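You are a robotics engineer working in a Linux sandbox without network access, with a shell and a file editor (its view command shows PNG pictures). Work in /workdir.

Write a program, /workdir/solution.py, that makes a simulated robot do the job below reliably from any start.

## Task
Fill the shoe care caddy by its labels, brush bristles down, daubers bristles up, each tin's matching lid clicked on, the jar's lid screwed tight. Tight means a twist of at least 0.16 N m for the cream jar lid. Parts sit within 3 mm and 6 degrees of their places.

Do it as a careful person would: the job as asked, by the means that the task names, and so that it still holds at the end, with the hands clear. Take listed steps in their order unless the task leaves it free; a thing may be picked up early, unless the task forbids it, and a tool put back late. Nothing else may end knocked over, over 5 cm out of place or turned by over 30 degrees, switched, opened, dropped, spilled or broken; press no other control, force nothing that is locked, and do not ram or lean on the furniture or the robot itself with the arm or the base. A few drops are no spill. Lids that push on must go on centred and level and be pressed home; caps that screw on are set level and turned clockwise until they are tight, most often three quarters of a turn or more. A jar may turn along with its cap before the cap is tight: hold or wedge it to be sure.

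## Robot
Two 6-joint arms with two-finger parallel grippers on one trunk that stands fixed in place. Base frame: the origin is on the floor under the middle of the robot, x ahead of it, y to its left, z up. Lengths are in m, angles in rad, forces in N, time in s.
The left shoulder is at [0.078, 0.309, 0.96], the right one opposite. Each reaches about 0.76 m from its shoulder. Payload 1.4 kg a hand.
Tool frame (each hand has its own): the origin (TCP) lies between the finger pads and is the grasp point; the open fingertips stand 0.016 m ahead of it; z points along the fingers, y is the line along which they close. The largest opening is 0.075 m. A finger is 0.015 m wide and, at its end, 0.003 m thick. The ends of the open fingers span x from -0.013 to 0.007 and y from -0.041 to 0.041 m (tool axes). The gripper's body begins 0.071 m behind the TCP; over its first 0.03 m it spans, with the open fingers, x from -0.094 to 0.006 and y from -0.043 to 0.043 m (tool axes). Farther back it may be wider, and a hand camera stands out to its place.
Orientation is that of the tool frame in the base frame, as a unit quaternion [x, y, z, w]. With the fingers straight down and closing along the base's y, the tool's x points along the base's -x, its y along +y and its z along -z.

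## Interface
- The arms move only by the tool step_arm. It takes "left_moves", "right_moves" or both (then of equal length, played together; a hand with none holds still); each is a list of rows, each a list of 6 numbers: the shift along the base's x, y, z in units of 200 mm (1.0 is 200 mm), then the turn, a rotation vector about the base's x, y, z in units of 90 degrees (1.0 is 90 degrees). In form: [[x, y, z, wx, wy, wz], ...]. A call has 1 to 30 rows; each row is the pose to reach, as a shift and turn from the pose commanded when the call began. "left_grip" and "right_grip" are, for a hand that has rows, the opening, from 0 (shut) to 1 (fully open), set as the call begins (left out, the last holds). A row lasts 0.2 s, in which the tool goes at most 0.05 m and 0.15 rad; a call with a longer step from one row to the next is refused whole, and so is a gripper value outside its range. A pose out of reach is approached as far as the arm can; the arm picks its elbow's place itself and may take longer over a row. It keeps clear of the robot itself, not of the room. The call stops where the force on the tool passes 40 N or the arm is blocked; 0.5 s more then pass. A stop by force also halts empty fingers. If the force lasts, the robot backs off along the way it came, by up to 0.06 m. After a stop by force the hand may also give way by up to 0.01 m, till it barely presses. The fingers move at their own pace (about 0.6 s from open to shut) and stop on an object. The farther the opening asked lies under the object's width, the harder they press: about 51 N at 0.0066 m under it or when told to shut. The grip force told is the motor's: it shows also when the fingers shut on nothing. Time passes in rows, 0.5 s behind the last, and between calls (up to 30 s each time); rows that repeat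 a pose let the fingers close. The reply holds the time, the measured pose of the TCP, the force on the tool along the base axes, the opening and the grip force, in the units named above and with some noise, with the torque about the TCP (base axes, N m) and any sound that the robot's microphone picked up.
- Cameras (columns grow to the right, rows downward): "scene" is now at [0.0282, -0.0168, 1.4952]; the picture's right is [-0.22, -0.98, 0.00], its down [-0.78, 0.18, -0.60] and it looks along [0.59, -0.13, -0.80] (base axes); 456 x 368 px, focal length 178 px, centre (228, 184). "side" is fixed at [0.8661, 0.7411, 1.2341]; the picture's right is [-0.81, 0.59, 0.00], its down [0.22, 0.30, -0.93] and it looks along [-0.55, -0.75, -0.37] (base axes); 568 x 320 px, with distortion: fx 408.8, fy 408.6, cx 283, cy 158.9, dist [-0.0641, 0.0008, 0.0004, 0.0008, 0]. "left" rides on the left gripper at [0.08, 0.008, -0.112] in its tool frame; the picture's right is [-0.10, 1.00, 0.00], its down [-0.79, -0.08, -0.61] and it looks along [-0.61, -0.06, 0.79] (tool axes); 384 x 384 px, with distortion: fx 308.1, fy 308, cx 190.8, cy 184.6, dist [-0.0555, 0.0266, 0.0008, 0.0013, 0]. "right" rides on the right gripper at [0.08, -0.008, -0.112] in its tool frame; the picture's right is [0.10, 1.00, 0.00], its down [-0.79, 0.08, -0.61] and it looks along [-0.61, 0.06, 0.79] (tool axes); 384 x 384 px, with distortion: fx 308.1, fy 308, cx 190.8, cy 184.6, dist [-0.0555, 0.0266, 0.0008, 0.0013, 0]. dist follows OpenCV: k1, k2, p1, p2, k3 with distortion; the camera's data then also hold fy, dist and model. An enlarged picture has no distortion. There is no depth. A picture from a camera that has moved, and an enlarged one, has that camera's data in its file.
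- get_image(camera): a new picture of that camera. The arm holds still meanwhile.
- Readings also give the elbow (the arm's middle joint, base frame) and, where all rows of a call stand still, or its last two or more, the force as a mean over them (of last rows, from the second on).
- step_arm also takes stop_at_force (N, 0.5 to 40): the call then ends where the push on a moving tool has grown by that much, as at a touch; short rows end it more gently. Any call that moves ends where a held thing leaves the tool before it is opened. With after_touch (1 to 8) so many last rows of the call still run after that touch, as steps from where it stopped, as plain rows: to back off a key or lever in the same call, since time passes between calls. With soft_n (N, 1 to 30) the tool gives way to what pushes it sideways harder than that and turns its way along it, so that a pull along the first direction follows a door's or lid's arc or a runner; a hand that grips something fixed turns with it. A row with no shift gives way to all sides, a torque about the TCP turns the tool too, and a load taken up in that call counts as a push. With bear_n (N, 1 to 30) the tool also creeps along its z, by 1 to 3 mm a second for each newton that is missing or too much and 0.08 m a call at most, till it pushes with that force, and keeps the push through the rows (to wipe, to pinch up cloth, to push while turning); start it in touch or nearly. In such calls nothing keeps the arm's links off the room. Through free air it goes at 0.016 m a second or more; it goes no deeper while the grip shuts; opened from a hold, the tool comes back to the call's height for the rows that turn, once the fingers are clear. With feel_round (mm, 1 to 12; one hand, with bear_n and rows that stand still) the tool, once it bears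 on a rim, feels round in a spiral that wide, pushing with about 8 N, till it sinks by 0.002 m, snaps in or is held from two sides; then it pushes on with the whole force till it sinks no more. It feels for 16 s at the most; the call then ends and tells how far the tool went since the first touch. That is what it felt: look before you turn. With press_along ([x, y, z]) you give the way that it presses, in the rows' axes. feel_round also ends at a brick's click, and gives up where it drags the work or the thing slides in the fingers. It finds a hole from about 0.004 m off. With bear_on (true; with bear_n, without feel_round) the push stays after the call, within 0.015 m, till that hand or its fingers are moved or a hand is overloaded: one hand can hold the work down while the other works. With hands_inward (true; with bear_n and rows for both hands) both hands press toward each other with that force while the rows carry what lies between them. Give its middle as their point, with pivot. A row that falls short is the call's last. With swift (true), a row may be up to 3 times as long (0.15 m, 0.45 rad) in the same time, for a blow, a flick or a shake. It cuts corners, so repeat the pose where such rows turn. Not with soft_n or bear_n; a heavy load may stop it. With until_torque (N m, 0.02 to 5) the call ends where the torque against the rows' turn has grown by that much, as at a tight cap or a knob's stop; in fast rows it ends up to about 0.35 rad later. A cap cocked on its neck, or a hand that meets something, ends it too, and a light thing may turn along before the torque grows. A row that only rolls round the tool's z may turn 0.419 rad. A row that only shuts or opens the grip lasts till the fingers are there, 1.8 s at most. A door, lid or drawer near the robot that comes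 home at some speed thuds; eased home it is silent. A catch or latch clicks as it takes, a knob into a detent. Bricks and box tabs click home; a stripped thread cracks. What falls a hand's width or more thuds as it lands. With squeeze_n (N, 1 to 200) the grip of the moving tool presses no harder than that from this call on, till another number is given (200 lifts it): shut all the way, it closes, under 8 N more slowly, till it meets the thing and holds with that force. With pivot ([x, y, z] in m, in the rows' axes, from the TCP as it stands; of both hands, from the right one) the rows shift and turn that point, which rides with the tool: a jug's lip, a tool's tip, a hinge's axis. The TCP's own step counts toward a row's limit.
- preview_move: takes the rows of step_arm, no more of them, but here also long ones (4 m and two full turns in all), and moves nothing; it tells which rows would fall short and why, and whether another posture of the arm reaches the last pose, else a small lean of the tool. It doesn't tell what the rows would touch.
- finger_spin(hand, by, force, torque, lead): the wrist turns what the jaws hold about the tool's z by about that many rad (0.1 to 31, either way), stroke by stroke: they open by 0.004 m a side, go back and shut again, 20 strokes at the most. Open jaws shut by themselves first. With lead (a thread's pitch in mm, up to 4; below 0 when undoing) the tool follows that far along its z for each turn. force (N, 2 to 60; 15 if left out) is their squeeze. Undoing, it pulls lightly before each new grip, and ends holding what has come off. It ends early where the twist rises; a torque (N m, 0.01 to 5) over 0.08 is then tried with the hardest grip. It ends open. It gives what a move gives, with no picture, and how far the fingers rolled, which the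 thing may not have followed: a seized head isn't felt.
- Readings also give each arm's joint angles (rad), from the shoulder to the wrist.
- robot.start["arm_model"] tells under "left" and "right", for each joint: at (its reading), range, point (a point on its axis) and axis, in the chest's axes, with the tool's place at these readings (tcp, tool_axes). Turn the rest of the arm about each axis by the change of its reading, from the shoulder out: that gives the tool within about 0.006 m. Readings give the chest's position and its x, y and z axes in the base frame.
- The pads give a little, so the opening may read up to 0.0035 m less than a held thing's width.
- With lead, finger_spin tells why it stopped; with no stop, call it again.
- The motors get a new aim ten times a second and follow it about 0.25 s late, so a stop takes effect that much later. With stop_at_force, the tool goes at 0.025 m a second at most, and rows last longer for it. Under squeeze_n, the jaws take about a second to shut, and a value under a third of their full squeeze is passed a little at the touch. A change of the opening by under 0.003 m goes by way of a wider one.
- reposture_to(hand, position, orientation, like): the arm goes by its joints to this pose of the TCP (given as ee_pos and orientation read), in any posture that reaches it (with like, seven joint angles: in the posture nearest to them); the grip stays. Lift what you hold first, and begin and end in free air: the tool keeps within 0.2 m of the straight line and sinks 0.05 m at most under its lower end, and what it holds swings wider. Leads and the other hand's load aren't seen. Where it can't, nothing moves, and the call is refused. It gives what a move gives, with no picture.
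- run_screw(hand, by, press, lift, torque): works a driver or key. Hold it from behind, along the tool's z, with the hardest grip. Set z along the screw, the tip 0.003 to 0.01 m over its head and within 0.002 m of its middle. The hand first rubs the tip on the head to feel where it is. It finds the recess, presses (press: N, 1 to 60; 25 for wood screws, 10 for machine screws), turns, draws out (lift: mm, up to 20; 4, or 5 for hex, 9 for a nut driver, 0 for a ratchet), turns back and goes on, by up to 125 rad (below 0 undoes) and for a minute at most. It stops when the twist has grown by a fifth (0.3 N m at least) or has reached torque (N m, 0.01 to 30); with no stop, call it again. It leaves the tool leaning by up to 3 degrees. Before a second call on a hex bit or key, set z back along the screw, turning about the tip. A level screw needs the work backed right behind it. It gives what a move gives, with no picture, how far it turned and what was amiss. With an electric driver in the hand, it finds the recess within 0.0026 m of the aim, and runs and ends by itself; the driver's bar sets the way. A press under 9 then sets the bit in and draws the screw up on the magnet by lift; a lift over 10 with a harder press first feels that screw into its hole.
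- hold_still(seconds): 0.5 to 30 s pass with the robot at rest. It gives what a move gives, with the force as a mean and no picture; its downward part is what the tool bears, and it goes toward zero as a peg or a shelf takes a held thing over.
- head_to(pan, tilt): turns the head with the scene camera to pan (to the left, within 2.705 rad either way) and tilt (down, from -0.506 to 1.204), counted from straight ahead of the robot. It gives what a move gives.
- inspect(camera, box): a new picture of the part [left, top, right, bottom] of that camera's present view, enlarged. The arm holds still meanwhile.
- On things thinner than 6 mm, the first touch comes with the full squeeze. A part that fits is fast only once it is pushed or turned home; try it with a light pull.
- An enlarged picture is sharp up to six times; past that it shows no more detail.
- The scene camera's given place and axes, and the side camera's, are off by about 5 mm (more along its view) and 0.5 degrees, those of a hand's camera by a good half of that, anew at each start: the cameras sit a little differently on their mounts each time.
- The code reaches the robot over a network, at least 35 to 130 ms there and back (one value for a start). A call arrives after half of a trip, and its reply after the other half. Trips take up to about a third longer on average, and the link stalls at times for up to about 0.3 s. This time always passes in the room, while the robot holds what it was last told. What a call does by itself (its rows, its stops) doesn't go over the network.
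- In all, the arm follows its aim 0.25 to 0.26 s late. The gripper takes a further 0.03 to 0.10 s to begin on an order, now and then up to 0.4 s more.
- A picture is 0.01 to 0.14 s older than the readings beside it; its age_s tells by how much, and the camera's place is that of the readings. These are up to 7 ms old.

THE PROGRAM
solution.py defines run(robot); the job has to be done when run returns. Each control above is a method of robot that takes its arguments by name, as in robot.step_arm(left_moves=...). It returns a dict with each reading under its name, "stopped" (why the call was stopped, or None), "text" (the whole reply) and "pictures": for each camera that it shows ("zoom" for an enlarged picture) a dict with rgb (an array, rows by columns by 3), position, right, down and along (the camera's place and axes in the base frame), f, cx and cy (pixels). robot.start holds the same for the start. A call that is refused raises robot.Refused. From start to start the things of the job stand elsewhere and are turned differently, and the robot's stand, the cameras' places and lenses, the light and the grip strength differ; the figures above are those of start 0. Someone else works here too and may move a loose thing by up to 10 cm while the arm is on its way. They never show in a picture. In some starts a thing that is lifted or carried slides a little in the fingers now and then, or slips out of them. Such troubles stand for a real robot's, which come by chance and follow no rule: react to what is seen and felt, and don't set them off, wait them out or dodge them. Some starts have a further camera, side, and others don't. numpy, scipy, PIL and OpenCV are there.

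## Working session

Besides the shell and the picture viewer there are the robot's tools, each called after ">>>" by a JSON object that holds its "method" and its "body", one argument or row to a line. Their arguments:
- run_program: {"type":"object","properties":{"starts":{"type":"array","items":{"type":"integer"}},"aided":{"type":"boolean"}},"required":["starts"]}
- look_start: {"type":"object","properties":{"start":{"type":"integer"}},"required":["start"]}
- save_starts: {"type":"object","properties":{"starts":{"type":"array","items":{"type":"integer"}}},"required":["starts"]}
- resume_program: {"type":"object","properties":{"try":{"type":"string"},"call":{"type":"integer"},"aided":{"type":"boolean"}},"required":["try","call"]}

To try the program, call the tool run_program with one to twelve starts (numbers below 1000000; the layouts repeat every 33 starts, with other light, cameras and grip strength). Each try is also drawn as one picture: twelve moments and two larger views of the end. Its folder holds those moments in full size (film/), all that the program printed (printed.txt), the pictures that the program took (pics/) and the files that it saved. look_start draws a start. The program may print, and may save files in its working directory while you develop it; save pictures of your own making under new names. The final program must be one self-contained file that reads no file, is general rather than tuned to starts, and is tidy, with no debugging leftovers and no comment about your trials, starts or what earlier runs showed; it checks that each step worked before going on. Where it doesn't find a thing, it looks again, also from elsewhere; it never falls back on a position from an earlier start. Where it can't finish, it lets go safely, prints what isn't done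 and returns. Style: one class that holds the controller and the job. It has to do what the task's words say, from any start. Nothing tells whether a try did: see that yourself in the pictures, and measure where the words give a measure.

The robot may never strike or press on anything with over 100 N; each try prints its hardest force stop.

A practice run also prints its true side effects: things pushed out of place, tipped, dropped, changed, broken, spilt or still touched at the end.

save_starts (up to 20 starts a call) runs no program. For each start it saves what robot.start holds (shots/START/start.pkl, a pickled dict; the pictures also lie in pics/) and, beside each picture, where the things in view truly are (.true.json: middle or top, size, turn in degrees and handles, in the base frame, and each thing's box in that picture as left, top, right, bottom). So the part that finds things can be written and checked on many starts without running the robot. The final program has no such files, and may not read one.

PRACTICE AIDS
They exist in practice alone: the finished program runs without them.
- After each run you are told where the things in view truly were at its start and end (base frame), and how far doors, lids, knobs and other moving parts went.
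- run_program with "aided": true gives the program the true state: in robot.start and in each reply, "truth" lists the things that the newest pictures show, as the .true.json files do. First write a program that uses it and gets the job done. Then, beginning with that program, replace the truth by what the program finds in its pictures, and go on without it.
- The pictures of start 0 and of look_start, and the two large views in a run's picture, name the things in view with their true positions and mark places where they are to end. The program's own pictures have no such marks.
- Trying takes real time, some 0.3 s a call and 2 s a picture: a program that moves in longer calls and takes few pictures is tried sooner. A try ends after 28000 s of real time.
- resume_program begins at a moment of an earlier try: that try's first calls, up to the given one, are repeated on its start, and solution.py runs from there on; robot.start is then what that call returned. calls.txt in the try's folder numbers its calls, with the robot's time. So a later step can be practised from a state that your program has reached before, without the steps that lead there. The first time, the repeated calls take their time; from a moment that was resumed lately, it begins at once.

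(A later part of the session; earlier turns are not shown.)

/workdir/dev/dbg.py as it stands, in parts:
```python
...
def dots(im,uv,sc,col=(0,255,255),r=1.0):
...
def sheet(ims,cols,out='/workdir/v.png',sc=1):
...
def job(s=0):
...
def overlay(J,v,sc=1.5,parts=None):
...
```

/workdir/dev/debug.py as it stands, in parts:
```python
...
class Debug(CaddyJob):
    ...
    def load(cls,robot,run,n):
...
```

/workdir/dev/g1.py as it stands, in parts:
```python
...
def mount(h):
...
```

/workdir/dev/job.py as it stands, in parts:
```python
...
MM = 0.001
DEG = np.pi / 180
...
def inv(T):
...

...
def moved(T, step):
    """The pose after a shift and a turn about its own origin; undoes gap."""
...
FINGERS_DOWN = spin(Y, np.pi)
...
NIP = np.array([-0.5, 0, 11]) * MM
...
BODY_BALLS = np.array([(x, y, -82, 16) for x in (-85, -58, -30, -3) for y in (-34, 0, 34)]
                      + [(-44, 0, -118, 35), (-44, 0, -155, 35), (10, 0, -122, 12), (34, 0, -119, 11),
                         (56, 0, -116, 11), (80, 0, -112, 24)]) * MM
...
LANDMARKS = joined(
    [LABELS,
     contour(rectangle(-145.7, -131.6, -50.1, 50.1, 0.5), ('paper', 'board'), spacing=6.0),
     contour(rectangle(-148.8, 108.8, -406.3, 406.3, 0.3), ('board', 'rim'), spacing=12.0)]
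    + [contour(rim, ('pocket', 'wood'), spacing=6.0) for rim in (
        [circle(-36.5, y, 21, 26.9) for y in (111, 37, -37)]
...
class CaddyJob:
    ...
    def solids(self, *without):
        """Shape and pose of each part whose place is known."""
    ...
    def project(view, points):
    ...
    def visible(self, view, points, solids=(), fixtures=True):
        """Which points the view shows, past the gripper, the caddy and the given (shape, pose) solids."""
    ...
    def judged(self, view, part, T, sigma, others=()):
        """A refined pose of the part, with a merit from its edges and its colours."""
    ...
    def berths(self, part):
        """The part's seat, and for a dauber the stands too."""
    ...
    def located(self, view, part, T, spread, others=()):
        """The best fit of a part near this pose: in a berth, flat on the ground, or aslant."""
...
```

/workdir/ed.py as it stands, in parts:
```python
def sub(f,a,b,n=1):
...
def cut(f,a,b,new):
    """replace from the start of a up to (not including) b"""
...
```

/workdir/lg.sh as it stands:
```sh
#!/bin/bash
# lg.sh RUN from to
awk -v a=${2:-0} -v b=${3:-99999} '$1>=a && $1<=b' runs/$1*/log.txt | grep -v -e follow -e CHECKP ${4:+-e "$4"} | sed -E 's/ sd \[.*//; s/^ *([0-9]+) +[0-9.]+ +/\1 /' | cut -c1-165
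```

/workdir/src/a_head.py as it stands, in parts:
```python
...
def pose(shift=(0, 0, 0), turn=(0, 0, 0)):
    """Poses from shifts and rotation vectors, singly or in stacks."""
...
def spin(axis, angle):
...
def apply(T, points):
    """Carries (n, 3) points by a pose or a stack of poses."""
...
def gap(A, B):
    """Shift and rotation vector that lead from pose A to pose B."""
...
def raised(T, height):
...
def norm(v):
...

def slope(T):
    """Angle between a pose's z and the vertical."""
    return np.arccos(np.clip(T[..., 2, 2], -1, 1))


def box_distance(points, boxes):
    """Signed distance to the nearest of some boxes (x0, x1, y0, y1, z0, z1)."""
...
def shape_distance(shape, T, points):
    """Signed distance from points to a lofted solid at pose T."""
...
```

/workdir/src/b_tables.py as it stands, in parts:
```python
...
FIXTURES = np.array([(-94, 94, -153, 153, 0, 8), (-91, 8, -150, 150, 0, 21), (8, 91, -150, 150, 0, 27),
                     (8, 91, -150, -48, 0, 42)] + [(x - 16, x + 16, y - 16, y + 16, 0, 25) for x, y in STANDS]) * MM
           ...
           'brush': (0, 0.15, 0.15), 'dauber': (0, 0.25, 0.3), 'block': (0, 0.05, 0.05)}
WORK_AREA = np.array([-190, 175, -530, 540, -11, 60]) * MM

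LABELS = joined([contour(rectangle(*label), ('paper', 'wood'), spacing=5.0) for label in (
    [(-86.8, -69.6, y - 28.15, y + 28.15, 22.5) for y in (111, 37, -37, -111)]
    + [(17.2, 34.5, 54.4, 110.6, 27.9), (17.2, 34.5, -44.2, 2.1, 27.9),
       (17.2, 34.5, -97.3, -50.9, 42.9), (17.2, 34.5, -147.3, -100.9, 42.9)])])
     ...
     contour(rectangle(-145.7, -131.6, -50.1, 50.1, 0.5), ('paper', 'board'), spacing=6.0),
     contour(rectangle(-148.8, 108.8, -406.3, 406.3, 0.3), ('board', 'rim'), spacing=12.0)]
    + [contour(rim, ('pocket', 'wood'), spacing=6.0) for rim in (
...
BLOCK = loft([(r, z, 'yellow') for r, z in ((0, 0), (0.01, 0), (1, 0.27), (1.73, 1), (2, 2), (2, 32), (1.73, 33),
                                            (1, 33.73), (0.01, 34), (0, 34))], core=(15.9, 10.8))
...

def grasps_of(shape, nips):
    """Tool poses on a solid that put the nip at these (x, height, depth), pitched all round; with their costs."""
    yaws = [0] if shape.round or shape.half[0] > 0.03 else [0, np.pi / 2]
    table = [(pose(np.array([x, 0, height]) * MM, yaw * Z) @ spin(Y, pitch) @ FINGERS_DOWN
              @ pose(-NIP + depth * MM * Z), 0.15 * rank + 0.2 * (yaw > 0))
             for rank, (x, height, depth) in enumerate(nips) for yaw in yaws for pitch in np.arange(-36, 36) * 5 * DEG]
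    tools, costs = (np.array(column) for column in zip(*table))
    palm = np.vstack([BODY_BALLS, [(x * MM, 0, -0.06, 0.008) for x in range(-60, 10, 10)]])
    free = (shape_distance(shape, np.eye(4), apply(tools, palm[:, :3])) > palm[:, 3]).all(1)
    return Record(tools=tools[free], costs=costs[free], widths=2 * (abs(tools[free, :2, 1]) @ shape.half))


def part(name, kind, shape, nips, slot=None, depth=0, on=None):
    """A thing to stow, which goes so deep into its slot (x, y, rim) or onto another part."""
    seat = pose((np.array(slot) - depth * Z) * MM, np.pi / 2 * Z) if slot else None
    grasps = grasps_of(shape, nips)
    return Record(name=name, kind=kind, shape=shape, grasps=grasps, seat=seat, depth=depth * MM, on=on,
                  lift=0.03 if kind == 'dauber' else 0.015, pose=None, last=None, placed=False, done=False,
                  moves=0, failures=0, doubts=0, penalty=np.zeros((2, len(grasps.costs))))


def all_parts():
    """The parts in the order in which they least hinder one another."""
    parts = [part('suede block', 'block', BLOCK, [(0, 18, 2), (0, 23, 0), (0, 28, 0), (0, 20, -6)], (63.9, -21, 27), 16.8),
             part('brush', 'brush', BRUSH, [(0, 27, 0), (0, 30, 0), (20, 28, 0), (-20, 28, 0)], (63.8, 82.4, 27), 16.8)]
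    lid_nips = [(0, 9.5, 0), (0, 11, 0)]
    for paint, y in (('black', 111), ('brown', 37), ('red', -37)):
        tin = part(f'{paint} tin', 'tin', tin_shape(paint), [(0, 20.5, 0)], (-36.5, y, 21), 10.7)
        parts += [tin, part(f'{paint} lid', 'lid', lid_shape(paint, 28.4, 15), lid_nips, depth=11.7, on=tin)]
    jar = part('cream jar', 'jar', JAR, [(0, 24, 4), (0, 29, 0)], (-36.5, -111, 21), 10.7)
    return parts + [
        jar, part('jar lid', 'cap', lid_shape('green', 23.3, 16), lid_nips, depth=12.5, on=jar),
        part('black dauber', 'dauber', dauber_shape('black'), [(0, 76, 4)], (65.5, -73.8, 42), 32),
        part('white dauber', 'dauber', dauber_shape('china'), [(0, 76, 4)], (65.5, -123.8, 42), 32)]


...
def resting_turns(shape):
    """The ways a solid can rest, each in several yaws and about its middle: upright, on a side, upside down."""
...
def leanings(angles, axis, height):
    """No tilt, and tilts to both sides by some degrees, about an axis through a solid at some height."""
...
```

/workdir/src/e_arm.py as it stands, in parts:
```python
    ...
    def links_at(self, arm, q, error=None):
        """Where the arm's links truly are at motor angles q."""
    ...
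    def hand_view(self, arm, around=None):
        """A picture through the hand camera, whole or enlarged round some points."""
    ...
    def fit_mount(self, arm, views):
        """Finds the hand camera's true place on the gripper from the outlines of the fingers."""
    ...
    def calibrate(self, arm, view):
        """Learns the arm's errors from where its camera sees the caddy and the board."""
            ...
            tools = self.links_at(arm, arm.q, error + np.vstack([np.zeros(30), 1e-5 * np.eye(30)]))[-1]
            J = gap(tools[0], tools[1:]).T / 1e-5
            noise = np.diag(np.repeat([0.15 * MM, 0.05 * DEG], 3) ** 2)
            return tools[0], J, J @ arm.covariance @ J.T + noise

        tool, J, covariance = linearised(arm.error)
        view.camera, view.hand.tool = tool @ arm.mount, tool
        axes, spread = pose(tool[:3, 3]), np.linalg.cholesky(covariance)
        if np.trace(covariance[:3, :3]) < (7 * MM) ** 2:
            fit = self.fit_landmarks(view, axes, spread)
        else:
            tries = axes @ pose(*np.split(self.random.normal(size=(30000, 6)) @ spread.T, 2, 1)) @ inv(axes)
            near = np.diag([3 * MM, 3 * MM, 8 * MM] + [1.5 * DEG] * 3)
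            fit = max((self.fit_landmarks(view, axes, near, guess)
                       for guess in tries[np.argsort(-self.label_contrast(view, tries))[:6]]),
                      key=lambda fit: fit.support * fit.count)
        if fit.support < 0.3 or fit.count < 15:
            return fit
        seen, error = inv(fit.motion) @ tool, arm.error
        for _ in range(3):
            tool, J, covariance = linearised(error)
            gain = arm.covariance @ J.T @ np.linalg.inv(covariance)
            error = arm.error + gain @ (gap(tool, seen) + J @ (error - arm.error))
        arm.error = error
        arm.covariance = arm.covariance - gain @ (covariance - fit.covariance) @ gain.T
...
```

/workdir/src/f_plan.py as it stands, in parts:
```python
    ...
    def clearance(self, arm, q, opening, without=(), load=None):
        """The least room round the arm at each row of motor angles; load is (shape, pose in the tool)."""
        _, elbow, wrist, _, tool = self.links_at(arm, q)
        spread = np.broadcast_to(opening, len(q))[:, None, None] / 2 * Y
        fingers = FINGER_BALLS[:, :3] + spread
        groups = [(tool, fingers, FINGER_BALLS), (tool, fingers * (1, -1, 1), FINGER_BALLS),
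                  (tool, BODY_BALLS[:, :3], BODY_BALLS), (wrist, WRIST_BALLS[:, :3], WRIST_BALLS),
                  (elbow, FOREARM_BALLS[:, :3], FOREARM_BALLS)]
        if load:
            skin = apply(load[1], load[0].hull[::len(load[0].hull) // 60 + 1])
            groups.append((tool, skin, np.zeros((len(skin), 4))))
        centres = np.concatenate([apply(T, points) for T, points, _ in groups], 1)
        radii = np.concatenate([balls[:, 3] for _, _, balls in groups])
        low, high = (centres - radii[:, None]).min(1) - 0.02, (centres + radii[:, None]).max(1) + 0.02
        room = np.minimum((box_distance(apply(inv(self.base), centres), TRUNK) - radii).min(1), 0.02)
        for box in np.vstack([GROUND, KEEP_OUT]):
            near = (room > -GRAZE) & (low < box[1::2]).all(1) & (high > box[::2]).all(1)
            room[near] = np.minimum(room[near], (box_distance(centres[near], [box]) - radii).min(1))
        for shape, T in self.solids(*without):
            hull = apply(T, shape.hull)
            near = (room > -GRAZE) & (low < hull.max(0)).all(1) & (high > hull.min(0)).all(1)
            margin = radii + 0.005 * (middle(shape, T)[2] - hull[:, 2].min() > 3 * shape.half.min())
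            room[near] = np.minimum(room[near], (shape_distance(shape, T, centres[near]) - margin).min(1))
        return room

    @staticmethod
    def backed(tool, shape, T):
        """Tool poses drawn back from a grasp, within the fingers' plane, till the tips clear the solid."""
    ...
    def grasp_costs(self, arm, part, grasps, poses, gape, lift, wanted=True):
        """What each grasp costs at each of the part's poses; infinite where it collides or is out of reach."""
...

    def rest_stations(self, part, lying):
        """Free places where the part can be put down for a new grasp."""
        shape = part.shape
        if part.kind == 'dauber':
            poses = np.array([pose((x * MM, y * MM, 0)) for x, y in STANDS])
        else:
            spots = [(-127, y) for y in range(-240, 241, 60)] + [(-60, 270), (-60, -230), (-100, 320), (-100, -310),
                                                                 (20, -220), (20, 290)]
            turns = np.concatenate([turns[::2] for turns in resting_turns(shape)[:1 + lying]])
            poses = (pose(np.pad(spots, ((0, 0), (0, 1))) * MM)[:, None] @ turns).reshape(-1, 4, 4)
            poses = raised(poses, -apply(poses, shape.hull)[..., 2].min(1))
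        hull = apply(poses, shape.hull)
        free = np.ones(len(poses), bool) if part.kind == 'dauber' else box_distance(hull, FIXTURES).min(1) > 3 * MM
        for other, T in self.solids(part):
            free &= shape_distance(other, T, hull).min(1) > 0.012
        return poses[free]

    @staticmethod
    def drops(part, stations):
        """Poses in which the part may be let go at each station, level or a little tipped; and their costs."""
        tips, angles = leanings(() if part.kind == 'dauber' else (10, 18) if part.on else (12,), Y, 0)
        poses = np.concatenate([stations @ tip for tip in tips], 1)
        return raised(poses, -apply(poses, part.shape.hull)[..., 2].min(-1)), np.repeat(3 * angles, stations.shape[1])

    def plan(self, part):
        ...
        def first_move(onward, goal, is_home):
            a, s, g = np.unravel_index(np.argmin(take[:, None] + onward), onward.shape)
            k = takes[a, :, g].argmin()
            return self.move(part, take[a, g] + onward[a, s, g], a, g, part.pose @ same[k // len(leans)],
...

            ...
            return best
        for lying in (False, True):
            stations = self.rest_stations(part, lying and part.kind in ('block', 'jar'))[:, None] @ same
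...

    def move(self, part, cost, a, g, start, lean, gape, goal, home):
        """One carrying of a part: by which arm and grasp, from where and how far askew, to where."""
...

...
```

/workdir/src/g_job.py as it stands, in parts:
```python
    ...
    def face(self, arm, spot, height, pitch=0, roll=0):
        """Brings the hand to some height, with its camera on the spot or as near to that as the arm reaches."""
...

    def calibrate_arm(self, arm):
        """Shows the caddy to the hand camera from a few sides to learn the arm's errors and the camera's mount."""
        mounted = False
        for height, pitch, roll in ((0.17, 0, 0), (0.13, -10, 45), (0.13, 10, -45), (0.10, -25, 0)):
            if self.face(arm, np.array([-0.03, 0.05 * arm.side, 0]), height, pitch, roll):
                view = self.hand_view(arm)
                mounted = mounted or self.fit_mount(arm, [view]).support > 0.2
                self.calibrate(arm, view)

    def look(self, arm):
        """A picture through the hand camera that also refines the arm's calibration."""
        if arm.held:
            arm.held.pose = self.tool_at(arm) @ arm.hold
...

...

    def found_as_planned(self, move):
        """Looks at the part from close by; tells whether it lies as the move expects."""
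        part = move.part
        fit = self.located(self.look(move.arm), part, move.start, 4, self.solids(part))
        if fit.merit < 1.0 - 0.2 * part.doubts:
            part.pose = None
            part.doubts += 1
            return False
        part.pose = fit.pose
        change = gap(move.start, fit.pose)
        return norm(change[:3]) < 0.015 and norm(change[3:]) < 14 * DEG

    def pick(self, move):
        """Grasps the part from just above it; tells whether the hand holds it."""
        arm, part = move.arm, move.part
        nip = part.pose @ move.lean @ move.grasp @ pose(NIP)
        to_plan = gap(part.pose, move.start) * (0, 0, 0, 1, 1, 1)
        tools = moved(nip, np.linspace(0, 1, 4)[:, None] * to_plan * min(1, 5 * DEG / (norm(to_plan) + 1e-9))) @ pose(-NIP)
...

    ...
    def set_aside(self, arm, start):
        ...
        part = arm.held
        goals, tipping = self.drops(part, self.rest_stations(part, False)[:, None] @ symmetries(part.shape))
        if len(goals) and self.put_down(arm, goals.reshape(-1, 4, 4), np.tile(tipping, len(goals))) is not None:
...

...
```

View /workdir/v.png

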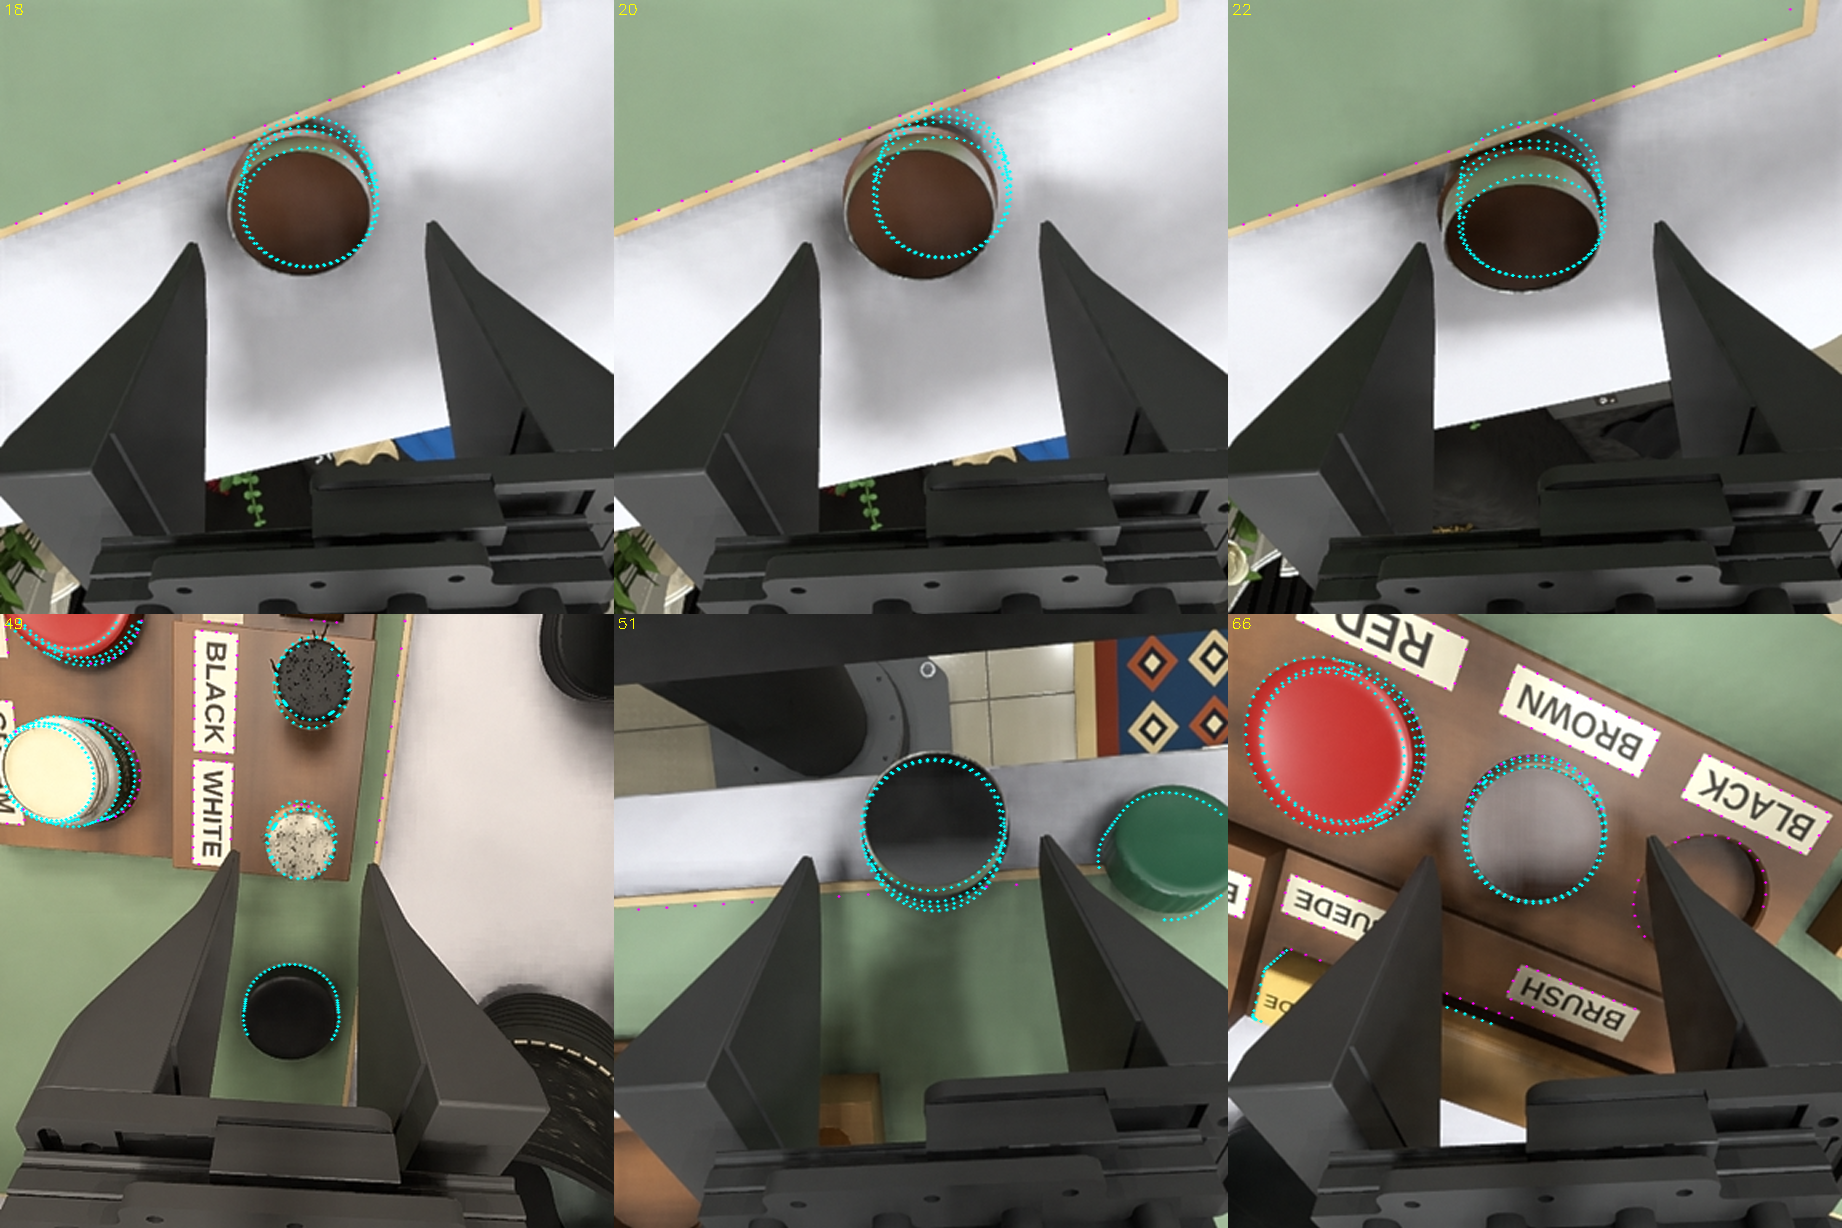

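```bash
cd /workdir && grep ' cal left' runs/040_start61/log.txt | head -12 | cut -c1-170; cat > dev/t26.py <<'E'
from dbg import *
J=job(61); ims=[]
st=pickle.load(open('/workdir/runs/040_start61/state86.pkl','rb')); arm=st['arms'][0]
print('sd',np.sqrt(np.diag(arm.covariance))[:24]/np.r_[[DEG]*6,[.01]*6,[DEG]*6,[MM]*3,[DEG]*3]); print('err',arm.error[:24]/np.r_[[DEG]*6,[.01]*6,[DEG]*6,[MM]*3,[DEG]*3])
d=pickle.load(open('/workdir/runs/040_start61/views/018.pkl','rb')); v=d['view']; v.image=v.image.astype(np.float32)
for p in J.parts: p.pose=d['poses'][p.name]
tool=v.hand.tool
for jump in ([0]*6,[-0.8,-2.5,6.4,.5,.4,.1]):
    t=moved(tool,-np.array(jump)*np.repeat([MM,DEG],3)); v.camera=t@inv(tool)@d['view'].camera if not any(jump) else t@arm.mount
    im=overlay(J,v,2.5); P=LANDMARKS.points[J.visible(v,LANDMARKS.points,J.solids())]; dots(im,J.project(v,P),2.5,(255,0,255),2); ims.append(im[:640])
sheet(ims,2)
E
cd dev; python t26.py
```

```text
  11   46.6  cal left v2 sup 0.79 n 413 jump [-1.4 -10.0 -1.1 | -1.5 -2.4 -3.2] sd [0.5 0.4 0.4 | 0.1 0.2 0.1]
  13   50.4  cal left v3 sup 0.77 n 357 jump [0.5 1.3 0.4 | 0.4 -0.4 0.1] sd [0.2 0.4 0.4 | 0.1 0.1 0.1]
  15   54.6  cal left v4 sup 0.75 n 261 jump [1.8 1.8 -0.9 | -0.0 0.3 0.1] sd [0.3 0.3 0.2 | 0.1 0.1 0.1]
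  88  192.6  cal left v18 sup 0.81 n 17 jump [-0.8 -2.5 6.4 | 0.5 0.4 0.1] sd [3.0 2.0 6.7 | 1.4 1.4 0.4]
  95  212.2  cal left v20 sup 0.81 n 18 jump [2.4 -2.0 11.5 | -1.2 -2.0 -0.6] sd [3.0 2.0 6.7 | 1.4 1.4 0.4]
 114  249.1  cal left v22 sup 0.81 n 16 jump [-2.2 -3.7 -3.5 | -0.0 0.4 0.0] sd [3.0 2.6 4.4 | 1.5 1.3 0.8]
 133  282.1  cal left v24 sup 0.63 n 25 jump [-1.7 -0.6 -4.6 | 1.1 0.4 0.1] sd [1.3 1.9 1.5 | 0.6 0.5 0.3]
 141  297.2  cal left v25 sup 0.73 n 174 jump [-2.0 0.7 -3.3 | -0.0 -0.1 -0.5] sd [0.1 0.1 0.2 | 0.1 0.1 0.1]
 149  304.6  cal left v26 sup 0.73 n 157 jump [1.7 1.2 0.8 | 0.0 -0.4 0.1] sd [0.1 0.1 0.1 | 0.1 0.1 0.1]
 153  307.9  cal left v27 sup 0.74 n 157 jump [-0.0 0.0 0.0 | -0.0 -0.1 -0.0] sd [0.1 0.1 0.1 | 0.1 0.1 0.1]
 161  318.3  cal left v28 sup 0.73 n 215 jump [0.7 1.0 0.3 | 0.1 0.0 0.3] sd [0.1 0.1 0.2 | 0.1 0.1 0.1]
 194  384.8  cal left v34 sup 0.75 n 22 jump [2.2 -1.3 -1.1 | -0.5 -0.1 0.2] sd [1.2 0.6 0.9 | 0.1 0.2 0.2]
sd [0.76 0.74 0.92 0.95 0.64 0.72 0.3  0.46 0.47 0.92 1.11 0.27 0.06 0.06 0.07 0.07 0.07 0.07 4.11 3.94 4.69 0.65 0.64 0.68]
err [ 0.19 -0.02  0.1  -2.38  0.16 -2.85 -0.02  0.16 -0.03 -0.43  0.83  0.12  0.11  0.05  0.05  0.12  0.07  0.18 -8.29 -2.57 -1.13  0.17 -0.67 -0.11]
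```

View /workdir/v.png

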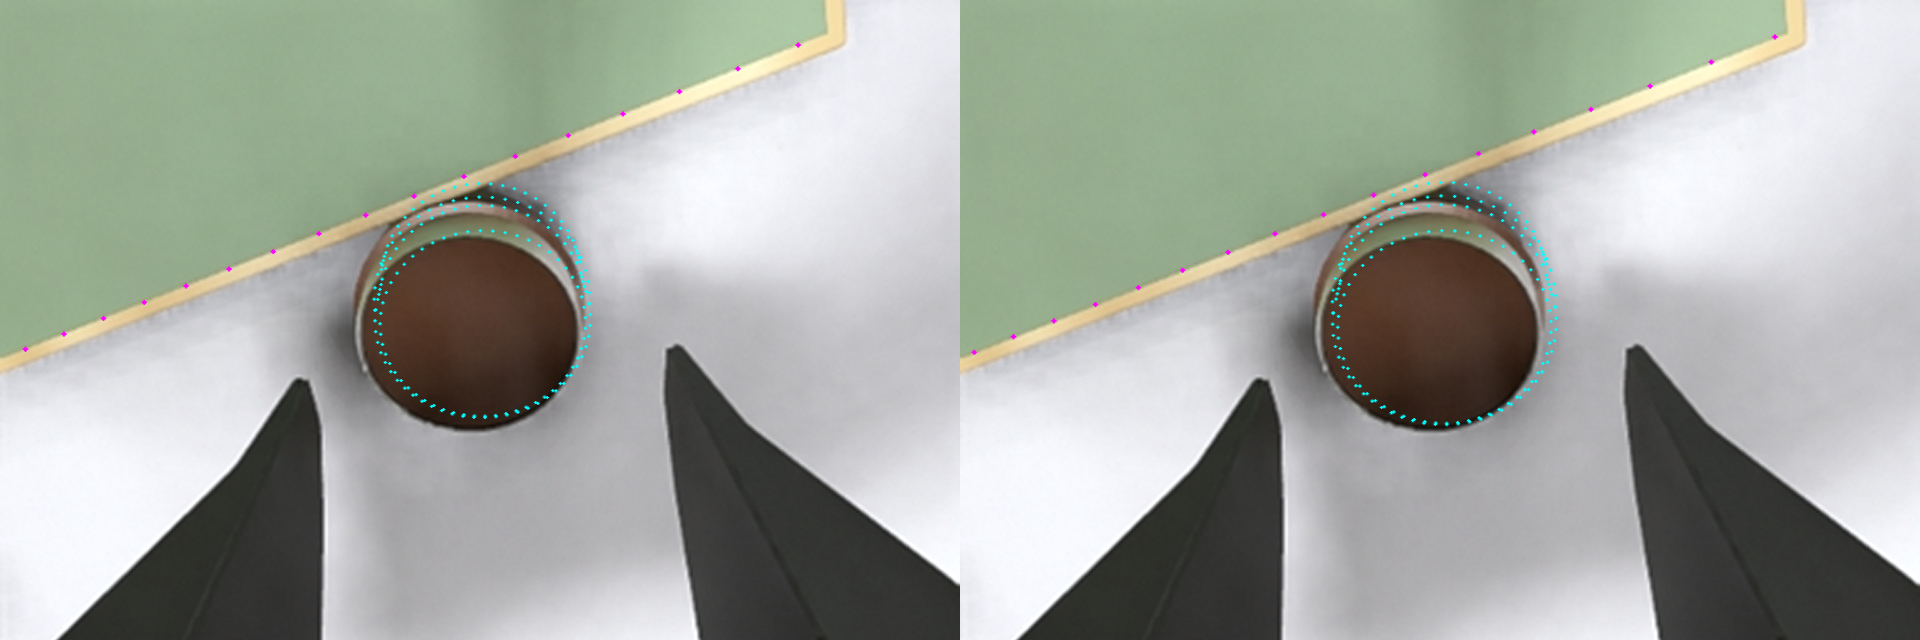

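```bash
cd /workdir && python - <<'E'
from ed import *
sub('e_arm.py',"if np.trace(covariance[:3, :3]) < (7 * MM) ** 2:","if np.trace(covariance[:3, :3]) < (7 * MM) ** 2 or self.visible(view, LABELS.points).sum() < 70:")
sub('e_arm.py',"if fit.support < 0.3 or fit.count < 15:","if fit.support < 0.4 or fit.count < 12:")
sub('b_tables.py',"('board', 'rim'), spacing=12.0)]","('board', 'rim'), spacing=7.0)]")
cut('g_job.py',"    def calibrate_arm(self, arm):","    def look(self, arm):",'''    def calibrate_arm(self, arm):
        """Shows the caddy and the board to the hand camera, to learn the arm's errors and the camera's mount."""
        mounted = False
        for x, y, height, pitch, roll in ((-30, 50, 170, 0, 0), (-30, 50, 130, -10, 45), (-30, 50, 130, 10, -45),
                                          (-30, 50, 100, -25, 0), (-60, 200, 170, -10, 0), (70, 380, 130, -10, 0),
                                          (-110, 380, 130, 0, 0), (-110, 380, 110, 20, -50)):
            if self.face(arm, np.array([x, y * arm.side, 0]) * MM, height * MM, pitch, roll):
                view = self.hand_view(arm)
                mounted = mounted or self.fit_mount(arm, [view]).support > 0.2
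                self.calibrate(arm, view)

''')
cut('b_tables.py',"def grasps_of(shape, nips):","def part(name",'''def grasps_of(shape, nips):
    """Tool poses on a solid that put the nip at these (x, height, depth), pitched all round; with their costs."""
    sides = [0 * Z] if shape.round or shape.half[0] > 0.03 else [0 * Z, np.pi / 2 * Z, np.pi / 2 * X]
    table = [(pose(np.array([x, 0, height]) * MM, side) @ spin(Y, pitch) @ FINGERS_DOWN
              @ pose(-NIP + depth * MM * Z), 0.15 * rank + 0.2 * side.any())
             for rank, (x, height, depth) in enumerate(nips) for side in sides for pitch in np.arange(-36, 36) * 5 * DEG
             if not side[0] or abs(height * MM - shape.height / 2) < 0.1 * MM]
    tools, costs = (np.array(column) for column in zip(*table))
    palm = np.vstack([BODY_BALLS, [(x * MM, 0, -0.06, 0.008) for x in range(-60, 10, 10)]])
    free = (shape_distance(shape, np.eye(4), apply(tools, palm[:, :3])) > palm[:, 3]).all(1)
    return Record(tools=tools[free], costs=costs[free],
                  widths=abs(tools[free, :3, 1]) @ np.r_[2 * shape.half, shape.height])


''')
sub('b_tables.py',"""    parts = [part('suede block', 'block', BLOCK, [(0, 18, 2), (0, 23, 0), (0, 28, 0), (0, 20, -6)], (63.9, -21, 27), 16.8),
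""","""    block_nips = [(0, 17, 1), (0, 23, 0), (0, 28, 0), (0, 17, -6), (0, 17, -11)]
    parts = [part('suede block', 'block', BLOCK, block_nips, (63.9, -21, 27), 16.8),
""")
sub('f_plan.py','''        _, elbow, wrist, _, tool = self.links_at(arm, q)
        spread = np.broadcast_to(opening, len(q))[:, None, None] / 2 * Y
''','''        opening = np.broadcast_to(opening, len(q))
        if len(q) > 2000:
            return np.concatenate([self.clearance(arm, q[k:k + 2000], opening[k:k + 2000], without, load)
                                   for k in range(0, len(q), 2000)])
        _, elbow, wrist, _, tool = self.links_at(arm, q)
        spread = opening[:, None, None] / 2 * Y
''')
cut('f_plan.py',"    def rest_stations(self, part, lying):","    @staticmethod\n    def drops",'''    def rest_stations(self, part, lying=False):
        """Free places where the part can be put down for a new grasp: upright, and if asked on its side too."""
        shape, stations = part.shape, self.berths(part)[:2 * (part.kind == 'dauber')]
        upright, on_side, _ = (turns[::2] for turns in resting_turns(shape))
        for spots, turns in ((REST_SPOTS, upright[:len(upright) * (not stations)]), (REST_SPOTS[:6], on_side[:99 * lying])):
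            poses = (pose(spots)[:, None] @ turns).reshape(-1, 4, 4)
            hull = apply(poses, shape.hull)
            poses = raised(poses, -hull[..., 2].min(1, initial=1.0))
            stations += list(poses[box_distance(apply(poses, shape.hull), FIXTURES).min(1) > 3 * MM])
        return np.array([T for T in stations if all(shape_distance(other, place, apply(T, shape.hull)).min() > 0.012
                                                    for other, place in self.solids(part))]).reshape(-1, 4, 4)

''')
sub('b_tables.py',"WORK_AREA = np.array(","""REST_SPOTS = np.array([(-60, -230, 0), (-60, 270, 0), (-100, -310, 0), (-100, 320, 0), (-127, -60, 0), (-127, 60, 0),
                       (20, -220, 0), (20, 290, 0)] + [(-127, y, 0) for y in (-240, -180, -120, 0, 120, 180, 240)]) * MM
WORK_AREA = np.array(""")
sub('g_job.py',"self.rest_stations(part, False)","self.rest_stations(part)")
cut('f_plan.py',"        for lying in (False, True):","    def move(self",'''        for lying, relays in ((False, 1), (True, 1), (True, 3)):
            stations = self.rest_stations(part, lying)[:, None] @ same[::1 + 2 * lying * part.shape.round]
            if not len(stations):
                continue
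            drops, tipping = self.drops(part, stations, lying)
            spare = (np.arange(len(grasps.costs)) % 2 == 0) & (grasps.costs < 0.25) & (relays > 1)
            drop, again = (np.array([self.grasp_costs(arm, part, grasps, poses, 0.014, part.lift, np.isfinite(c) | spare)
                                     for arm, c in zip(self.arms, costs)])
                           for poses, costs in ((drops, take), (stations, home)))
            drop += tipping[:, None]
            onward = home
            for _ in range(relays + 1):
                via = drop.min(2) + (again.min(2) + grasps.costs + onward[:, None]).min((0, 2))[:, None] + 1.0
                onward = np.minimum(home, via.min(1))
            relay = first_move(via, lambda a, s, g: drops[s, drop[a, s, :, g].argmin()], False)
            if best or relay:
                return min(filter(None, (best, relay)), key=lambda move: move.cost)

''')
sub('f_plan.py',"def drops(part, stations):","def drops(part, stations, level=False):")
sub('f_plan.py',"leanings(() if part.kind == 'dauber' else","leanings(() if level or part.kind == 'dauber' else")
cut('g_job.py',"    def found_as_planned(self, move):","    def pick(",'''    def found_as_planned(self, move):
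        """Looks at the part from close by; tells whether it lies as the move expects."""
        part = move.part
        view, others = self.look(move.arm), self.solids(part)
        fit = self.located(view, part, move.start, 4, others)
        unmoved = self.judged(view, part, move.start, (2, 2, 1.5, 1, 1, 1.5), others)
        if not alike(fit.pose, move.start, 0.012, 12 * DEG) and unmoved.merit > fit.merit - 0.25:
            fit = unmoved
        confirmed = fit.support > 0.5 and alike(fit.pose, move.start, 0.006, 8 * DEG)
        if fit.merit < 1.0 - 0.2 * part.doubts and not confirmed:
            part.pose = None
            part.doubts += 1
            return False
        part.pose = fit.pose
        return alike(fit.pose, move.start, 0.015, 14 * DEG)

''')
sub('a_head.py','''def slope(T):''','''def alike(A, B, shift, turn):
    """Whether two poses differ by less than this shift and this turn."""
    step = gap(A, B)
    return norm(step[..., :3]) < shift and norm(step[..., 3:]) < turn


def slope(T):''')
E
python build.py; cd dev; time python t7.py 5 10 19 27 30 13 18 21 14 28
```

```text
1837 lines
5 13s   
10 16s  brown lid:rr2.2@-45(-127,-240,t10)>rH0.1@0;  
19 16s  suede block:rr4.2@50L24(20,-220,t0)>rH0.4@0;  
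27 9s  brown lid:rr2.2@-50(-127,-240,t10)>rH0.1@5;  
30 18s  suede block:rr5.2@-55L24(-127,-180,t12)>rH0.4@0; brown lid:rr2.3@-50(-127,-240,t10)>rH0.1@0;  
13 24s  suede block:lr8.2@130(-115,72,t90)>rr2.9@-35(-100,-310,t0)>rH1.0@40;  
18 24s  suede block:rr5.7@130L12(-100,-293,t90)>rH2.3@45;  
21 17s  suede block:rr8.7@130L12(-100,-293,t90)>rr2.6@55(-127,120,t0)>rH0.6@-15; brown lid:rr2.2@-50(-127,-240,t10)>rH0.1@0;  
14 34s  suede block:lH3.7@45; brush:rr4.0@15L10(-127,60,t0)>lH1.3@-10l10; cream jar:lr3.2@85(-127,-60,t12)>rH0.2@10;  
28 11s  black tin:lr2.5@-50(-127,240,t12)>lH0.1@0; brown lid:rr2.5@-45(-127,-240,t10)>rH0.1@0; jar lid:lr4.4@-55(-127,240,t10)>rH2.1@15;  
real	1m41.853s
user	2m58.941s
sys	0m1.958s
```

```bash
cd /workdir/dev && for s in 13 21 19 30; do echo == $s; python t8.py $s 'suede block' -3; done; echo home; python t8.py 14 'suede block' home -3
```

```text
== 13
l g 802 w36 pitch 40 yaw -5 2.1 body(80,-112)-G4 22.3 body(-85,-82)-K1 8.1 body(-85,-82)-K1
l g 803 w36 pitch 35 yaw -5 -3.5 body(-85,-82)-K1 10.4 body(-85,-82)-K1 -3.5 body(-85,-82)-K1
l g 801 w36 pitch 45 yaw -5 -9.3 body(80,-112)-G4 25.6 body(80,-112)-G4 4.7 body(80,-112)-G4
== 21
r g 851 w36 pitch -25 yaw 148 -11.8 body(80,-112)-K1 16.2 body(80,-112)-K1 -3.5 body(80,-112)-K1
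r g 802 w36 pitch 40 yaw -32 -6.2 body(-85,-82)-K1 5.9 fin(-59,-58)-K1 -6.2 body(-85,-82)-K1
l g 802 w36 pitch 40 yaw -32 -6.2 body(-85,-82)-K1 5.9 fin(-59,-58)-K1 -6.2 body(-85,-82)-K1
== 19
r g 549 w26 pitch -30 yaw 139 -16.3 fin(-32,-23)-G5 11.5 fin(-18,-2)-G5 -4.5 fin(-24,-12)-G5
l g 744 w26 pitch 44 yaw -41 -5.4 body(80,-112)-G4 5.8 body(-85,-82)-K1 -1.6 body(-85,-82)-K1
r g 744 w26 pitch 44 yaw -41 -5.4 body(80,-112)-G4 5.8 body(-85,-82)-K1 -1.6 body(-85,-82)-K1
== 30
l g 237 w26 pitch 52 yaw -138 -24.6 body(80,-112)-G3 0.9 body(-85,-82)-trunk -9.6 body(80,-112)-G3
l g 408 w26 pitch -39 yaw 42 -6.2 body(80,-112)-trunk 8.6 body(80,-112)-trunk -3.9 body(80,-112)-trunk
r g 480 w36 pitch -39 yaw -42 -6.2 body(80,-112)-trunk 8.6 body(80,-112)-trunk -3.9 body(80,-112)-trunk
home
r g 461 w36 pitch 35 yaw -0 -0.4 fin(5,2)-G5 21.6 fin(6,14)-G5 4.6 fin(6,14)-G5
r g 460 w36 pitch 40 yaw -0 -0.4 fin(5,2)-G5 20.8 fin(6,14)-G5 4.4 fin(6,14)-G5
l g 460 w36 pitch 40 yaw -0 -0.4 fin(5,2)-G5 20.8 fin(6,14)-G5 4.4 fin(6,14)-G5
```

```bash
cd /workdir && grep -e RESULT -e 'FOUND!' runs/040_start47/log.txt | sed -E 's/^ *([0-9]+) +[0-9.]+ +/\1 /' | cut -c1-150 | head -42; ./lg.sh 040_start47 526 700 | cut -c1-140 | head -50
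```

```text
54 RESULT suede block rH3.4@35 DONE calls 25 (63.9 -21.0 10.2 t0.0) true [ 64. -21.  27.] t0 y-90.0 est-true [-0.1  0.   0.2]
61 RESULT brush rr3.9@10L7(-127,60,t0) FAILED calls 2 (78.4 -375.0 0.0 t1.2) true [  78. -375.   18.] t0 y79.0 est-true [ 0.  -0.   0.5]
90 RESULT black tin lH0.2@0 DONE calls 25 (-36.5 111.0 10.3 t0.0) true [-35. 111.  24.] t0 y-176.0 est-true [-1.5  0.  -0.3]
125 RESULT black lid rH0.6@35 DONE calls 29 (-36.5 111.0 25.5 t0.0) true [-35. 111.  33.] t0 y-47.0 est-true [-1.5  0.  -0. ]
164 RESULT brown tin lH0.2@15 DONE calls 34 (-36.5 37.0 10.3 t0.0) true [-36.  36.  24.] t0 y-44.0 est-true [-0.5  1.  -0.3]
196 RESULT brown lid rH0.4@20 DONE calls 26 (-36.5 37.0 25.5 t0.0) true [-36.  37.  33.] t0 y-116.0 est-true [-0.5  0.  -0. ]
203 RESULT red tin lH1.0@-25 lost calls 2  
211 RESULT red tin lH1.0@-25 lost calls 2  
219 RESULT red tin lH1.0@-25 lost calls 2  
255 RESULT red tin lH1.0@-25 FAILED calls 32  
263 RESULT brush rr4.0@-5L7(-60,-230,t0) FAILED calls 2 (78.4 -375.0 0.0 t1.2) true [  78. -375.   18.] t0 y79.0 est-true [ 0.  -0.   0.5]
269 RESULT red lid rH0.3@15 FAILED calls 2 (-26.2 -413.2 -1.6 t21.1) true [ -27. -416.    6.] t21 y149.0 est-true [ 0.8  0.1 -0.6]
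315 RESULT red lid rH0.5@30 DONE calls 42 (-36.5 -37.0 25.5 t0.0) true [-35. -37.  33.] t0 y-94.0 est-true [-1.5  0.  -0. ]
351 RESULT cream jar lr3.5@90(-127,-120,t12) moved calls 31 (-127.9 -119.3 0.3 t0.4) true [-129. -120.   26.] t0 y-67.0 est-true [1.3 0.7 0.3]
390 RESULT cream jar rH0.2@5 DONE calls 33 (-36.5 -111.0 10.3 t0.0) true [ -37. -111.   36.] t0 y-81.0 est-true [0.5 0.  0.3]
413 RESULT jar lid lr1.5@0(-127,60,t0) moved calls 18 (-126.9 60.5 -0.1 t0.5) true [-127.   61.    8.] t0 y19.0 est-true [ 0.2 -0.5 -0.1]
522 RESULT jar lid rH0.4@15 DONE calls 103 (-36.5 -111.0 49.8 t0.0) true [ -36. -112.   58.] t0 y3.0 est-true [-0.5  1.  -0.2]
1105 RESULT black dauber lH0.5@50 FAILED calls 578  
1185 RESULT white dauber rH0.4@45 DONE calls 76 (65.5 -123.8 10.0 t0.0) true [  67. -124.   60.] t0 y-119.0 est-true [-1.5  0.2 -1. ]
1193 RESULT brush rr4.1@25L7(-127,120,t0) FAILED calls 2 (78.4 -375.0 0.0 t1.2) true [  78. -375.   18.] t0 y79.0 est-true [ 0.  -0.   0.5]
1199 RESULT brush rr4.4@-20L10(-127,-180,t0) FAILED calls 2 (78.4 -375.0 0.0 t1.2) true [  78. -375.   18.] t0 y79.0 est-true [ 0.  -0.   0.5]
1205 RESULT brush rr4.5@40L10(-127,180,t0) FAILED calls 2 (78.4 -375.0 0.0 t1.2) true [  78. -375.   18.] t0 y79.0 est-true [ 0.  -0.   0.5]
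1211 RESULT brush rr4.7@10L7(-127,60,t0) FAILED calls 2 (78.4 -375.0 0.0 t1.2) true [  78. -375.   18.] t0 y79.0 est-true [ 0.  -0.   0.5]
1217 RESULT brush rr4.8@-5L7(-60,-230,t0) FAILED calls 2 (78.4 -375.0 0.0 t1.2) true [  78. -375.   18.] t0 y79.0 est-true [ 0.  -0.   0.5]
1223 RESULT brush rr4.8@25L7(-127,120,t0) FAILED calls 2 (78.4 -375.0 0.0 t1.2) true [  78. -375.   18.] t0 y79.0 est-true [ 0.  -0.   0.5]
1229 RESULT brush rr5.1@-20L10(-127,-180,t0) FAILED calls 2 (78.4 -375.0 0.0 t1.2) true [  78. -375.   18.] t0 y79.0 est-true [ 0.  -0.   0.5]
1235 RESULT brush rr5.2@40L10(-127,180,t0) FAILED calls 2 (78.4 -375.0 0.0 t1.2) true [  78. -375.   18.] t0 y79.0 est-true [ 0.  -0.   0.5]
527 PLAN black dauber lH0.5@50 0.1s
528 CALL step_arm {'left_grip': np.float64(0.5425531914893618)} STOP None {'hardest press of base, trunk or arm so far': '66 N', 'stops so f
529 cal left v74 sup 0.52 n 155 jump [0.1 1.2 -0.8 | -0.0 -0.1 0.0]
529 located black dauber merit 1.29 sup 0.69 n 91 [0.3 -0.6 -0.7 | -0.5 -0.0 -0.0] (0.7 225.3 -0.6 t0.8)
530 CALL step_arm {} STOP None {'hardest press of base, trunk or arm so far': '66 N', 'stops so far': 16}
531 CALL step_arm {} STOP None {'hardest press of base, trunk or arm so far': '66 N', 'stops so far': 16}
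532 CALL step_arm {} STOP None {'hardest press of base, trunk or arm so far': '66 N', 'stops so far': 16}
533 CALL step_arm {} STOP None {'hardest press of base, trunk or arm so far': '66 N', 'stops so far': 16}
534 CALL step_arm {} STOP None {'hardest press of base, trunk or arm so far': '66 N', 'stops so far': 16}
534 settle 0.8 in 4 miss [-0.6 0.7 -0.3 | 0.4 0.5 0.1]
535 CALL step_arm {'left_grip': 0.0} STOP None {'hardest press of base, trunk or arm so far': '66 N', 'stops so far': 16}
535 grip 0.0 -> 23.5 57.8
535 pick True
536 CALL step_arm {} STOP None {'hardest press of base, trunk or arm so far': '66 N', 'stops so far': 16}
537 CALL step_arm {} STOP None {'hardest press of base, trunk or arm so far': '66 N', 'stops so far': 16}
538 CALL step_arm {} STOP None {'hardest press of base, trunk or arm so far': '66 N', 'stops so far': 16}
539 CALL hold_still {'seconds': 0.6} STOP None {'hardest press of base, trunk or arm so far': '66 N', 'stops so far': 16}
540 cal left v75 sup 0.72 n 31 jump [-1.5 -1.2 -0.5 | -0.1 0.1 -0.3]
540 hold black dauber sup 0.63 n 107 change [-1.5 -1.4 0.8 | 0.6 -1.4 -0.7] (63.0 -77.7 60.2 t1.8) true [ 63. -77. 109.] t1 y5.0 est-true [-
541 CALL step_arm {} STOP None {'hardest press of base, trunk or arm so far': '66 N', 'stops so far': 16}
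542 CALL step_arm {} STOP None {'hardest press of base, trunk or arm so far': '66 N', 'stops so far': 16}
543 CALL step_arm {} STOP None {'hardest press of base, trunk or arm so far': '66 N', 'stops so far': 16}
544 CALL step_arm {} STOP None {'hardest press of base, trunk or arm so far': '66 N', 'stops so far': 16}
545 CALL step_arm {} STOP None {'hardest press of base, trunk or arm so far': '66 N', 'stops so far': 16}
546 CALL step_arm {} STOP None {'hardest press of base, trunk or arm so far': '66 N', 'stops so far': 16}
547 CALL step_arm {} STOP None {'hardest press of base, trunk or arm so far': '66 N', 'stops so far': 16}
548 CALL step_arm {} STOP None {'hardest press of base, trunk or arm so far': '66 N', 'stops so far': 16}
549 CALL step_arm {} STOP None {'hardest press of base, trunk or arm so far': '66 N', 'stops so far': 16}
549 settle 0.8 in 9 miss [0.4 -0.0 2.3 | 0.1 -0.0 -0.2]
550 CALL hold_still {'seconds': 0.6} STOP None {'hardest press of base, trunk or arm so far': '66 N', 'stops so far': 16}
551 cal left v76 sup 0.74 n 51 jump [-0.1 0.1 -0.2 | 0.1 -0.1 -0.1]
551 hold black dauber sup 0.62 n 107 change [0.2 0.4 -0.3 | -0.2 0.1 0.3] (66.7 -73.6 48.8 t0.6) true [ 67. -75.  98.] t2 y5.0 est-true [-0.
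551 settle 2.3 in 0 miss [0.4 0.7 2.3 | 0.6 -0.2 -0.2]
552 CALL step_arm {} STOP None {'hardest press of base, trunk or arm so far': '66 N', 'stops so far': 16}
553 CALL step_arm {} STOP None {'hardest press of base, trunk or arm so far': '66 N', 'stops so far': 16}
554 CALL step_arm {} STOP None {'hardest press of base, trunk or arm so far': '66 N', 'stops so far': 16}
555 CALL step_arm {} STOP None {'hardest press of base, trunk or arm so far': '66 N', 'stops so far': 16}
556 CALL step_arm {} STOP None {'hardest press of base, trunk or arm so far': '66 N', 'stops so far': 16}
557 CALL step_arm {} STOP None {'hardest press of base, trunk or arm so far': '66 N', 'stops so far': 16}
558 CALL step_arm {} STOP None {'hardest press of base, trunk or arm so far': '66 N', 'stops so far': 16}
559 CALL step_arm {} STOP None {'hardest press of base, trunk or arm so far': '66 N', 'stops so far': 16}
560 CALL step_arm {} STOP None {'hardest press of base, trunk or arm so far': '66 N', 'stops so far': 16}
561 CALL step_arm {} STOP None {'hardest press of base, trunk or arm so far': '66 N', 'stops so far': 16}
561 settle 5.2 in 10 miss [2.6 -3.6 11.1 | -0.5 0.4 -1.1]
562 CALL hold_still {'seconds': 0.6} STOP None {'hardest press of base, trunk or arm so far': '66 N', 'stops so far': 16}
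563 cal left v77 sup 0.73 n 32 jump [0.2 0.2 -0.1 | -0.0 -0.1 0.0]
563 hold black dauber sup 0.64 n 106 change [-0.1 0.1 0.2 | 0.0 -0.0 -0.0] (69.5 -77.7 59.4 t0.6) true [ 70. -77. 109.] t2 y4.0 est-true [-0
563 settle 4.6 in 0 miss [3.2 -3.3 12.9 | -0.5 0.3 -1.0]
564 CALL step_arm {} STOP None {'hardest press of base, trunk or arm so far': '66 N', 'stops so far': 16}
565 CALL step_arm {} STOP None {'hardest press of base, trunk or arm so far': '66 N', 'stops so far': 16}
```

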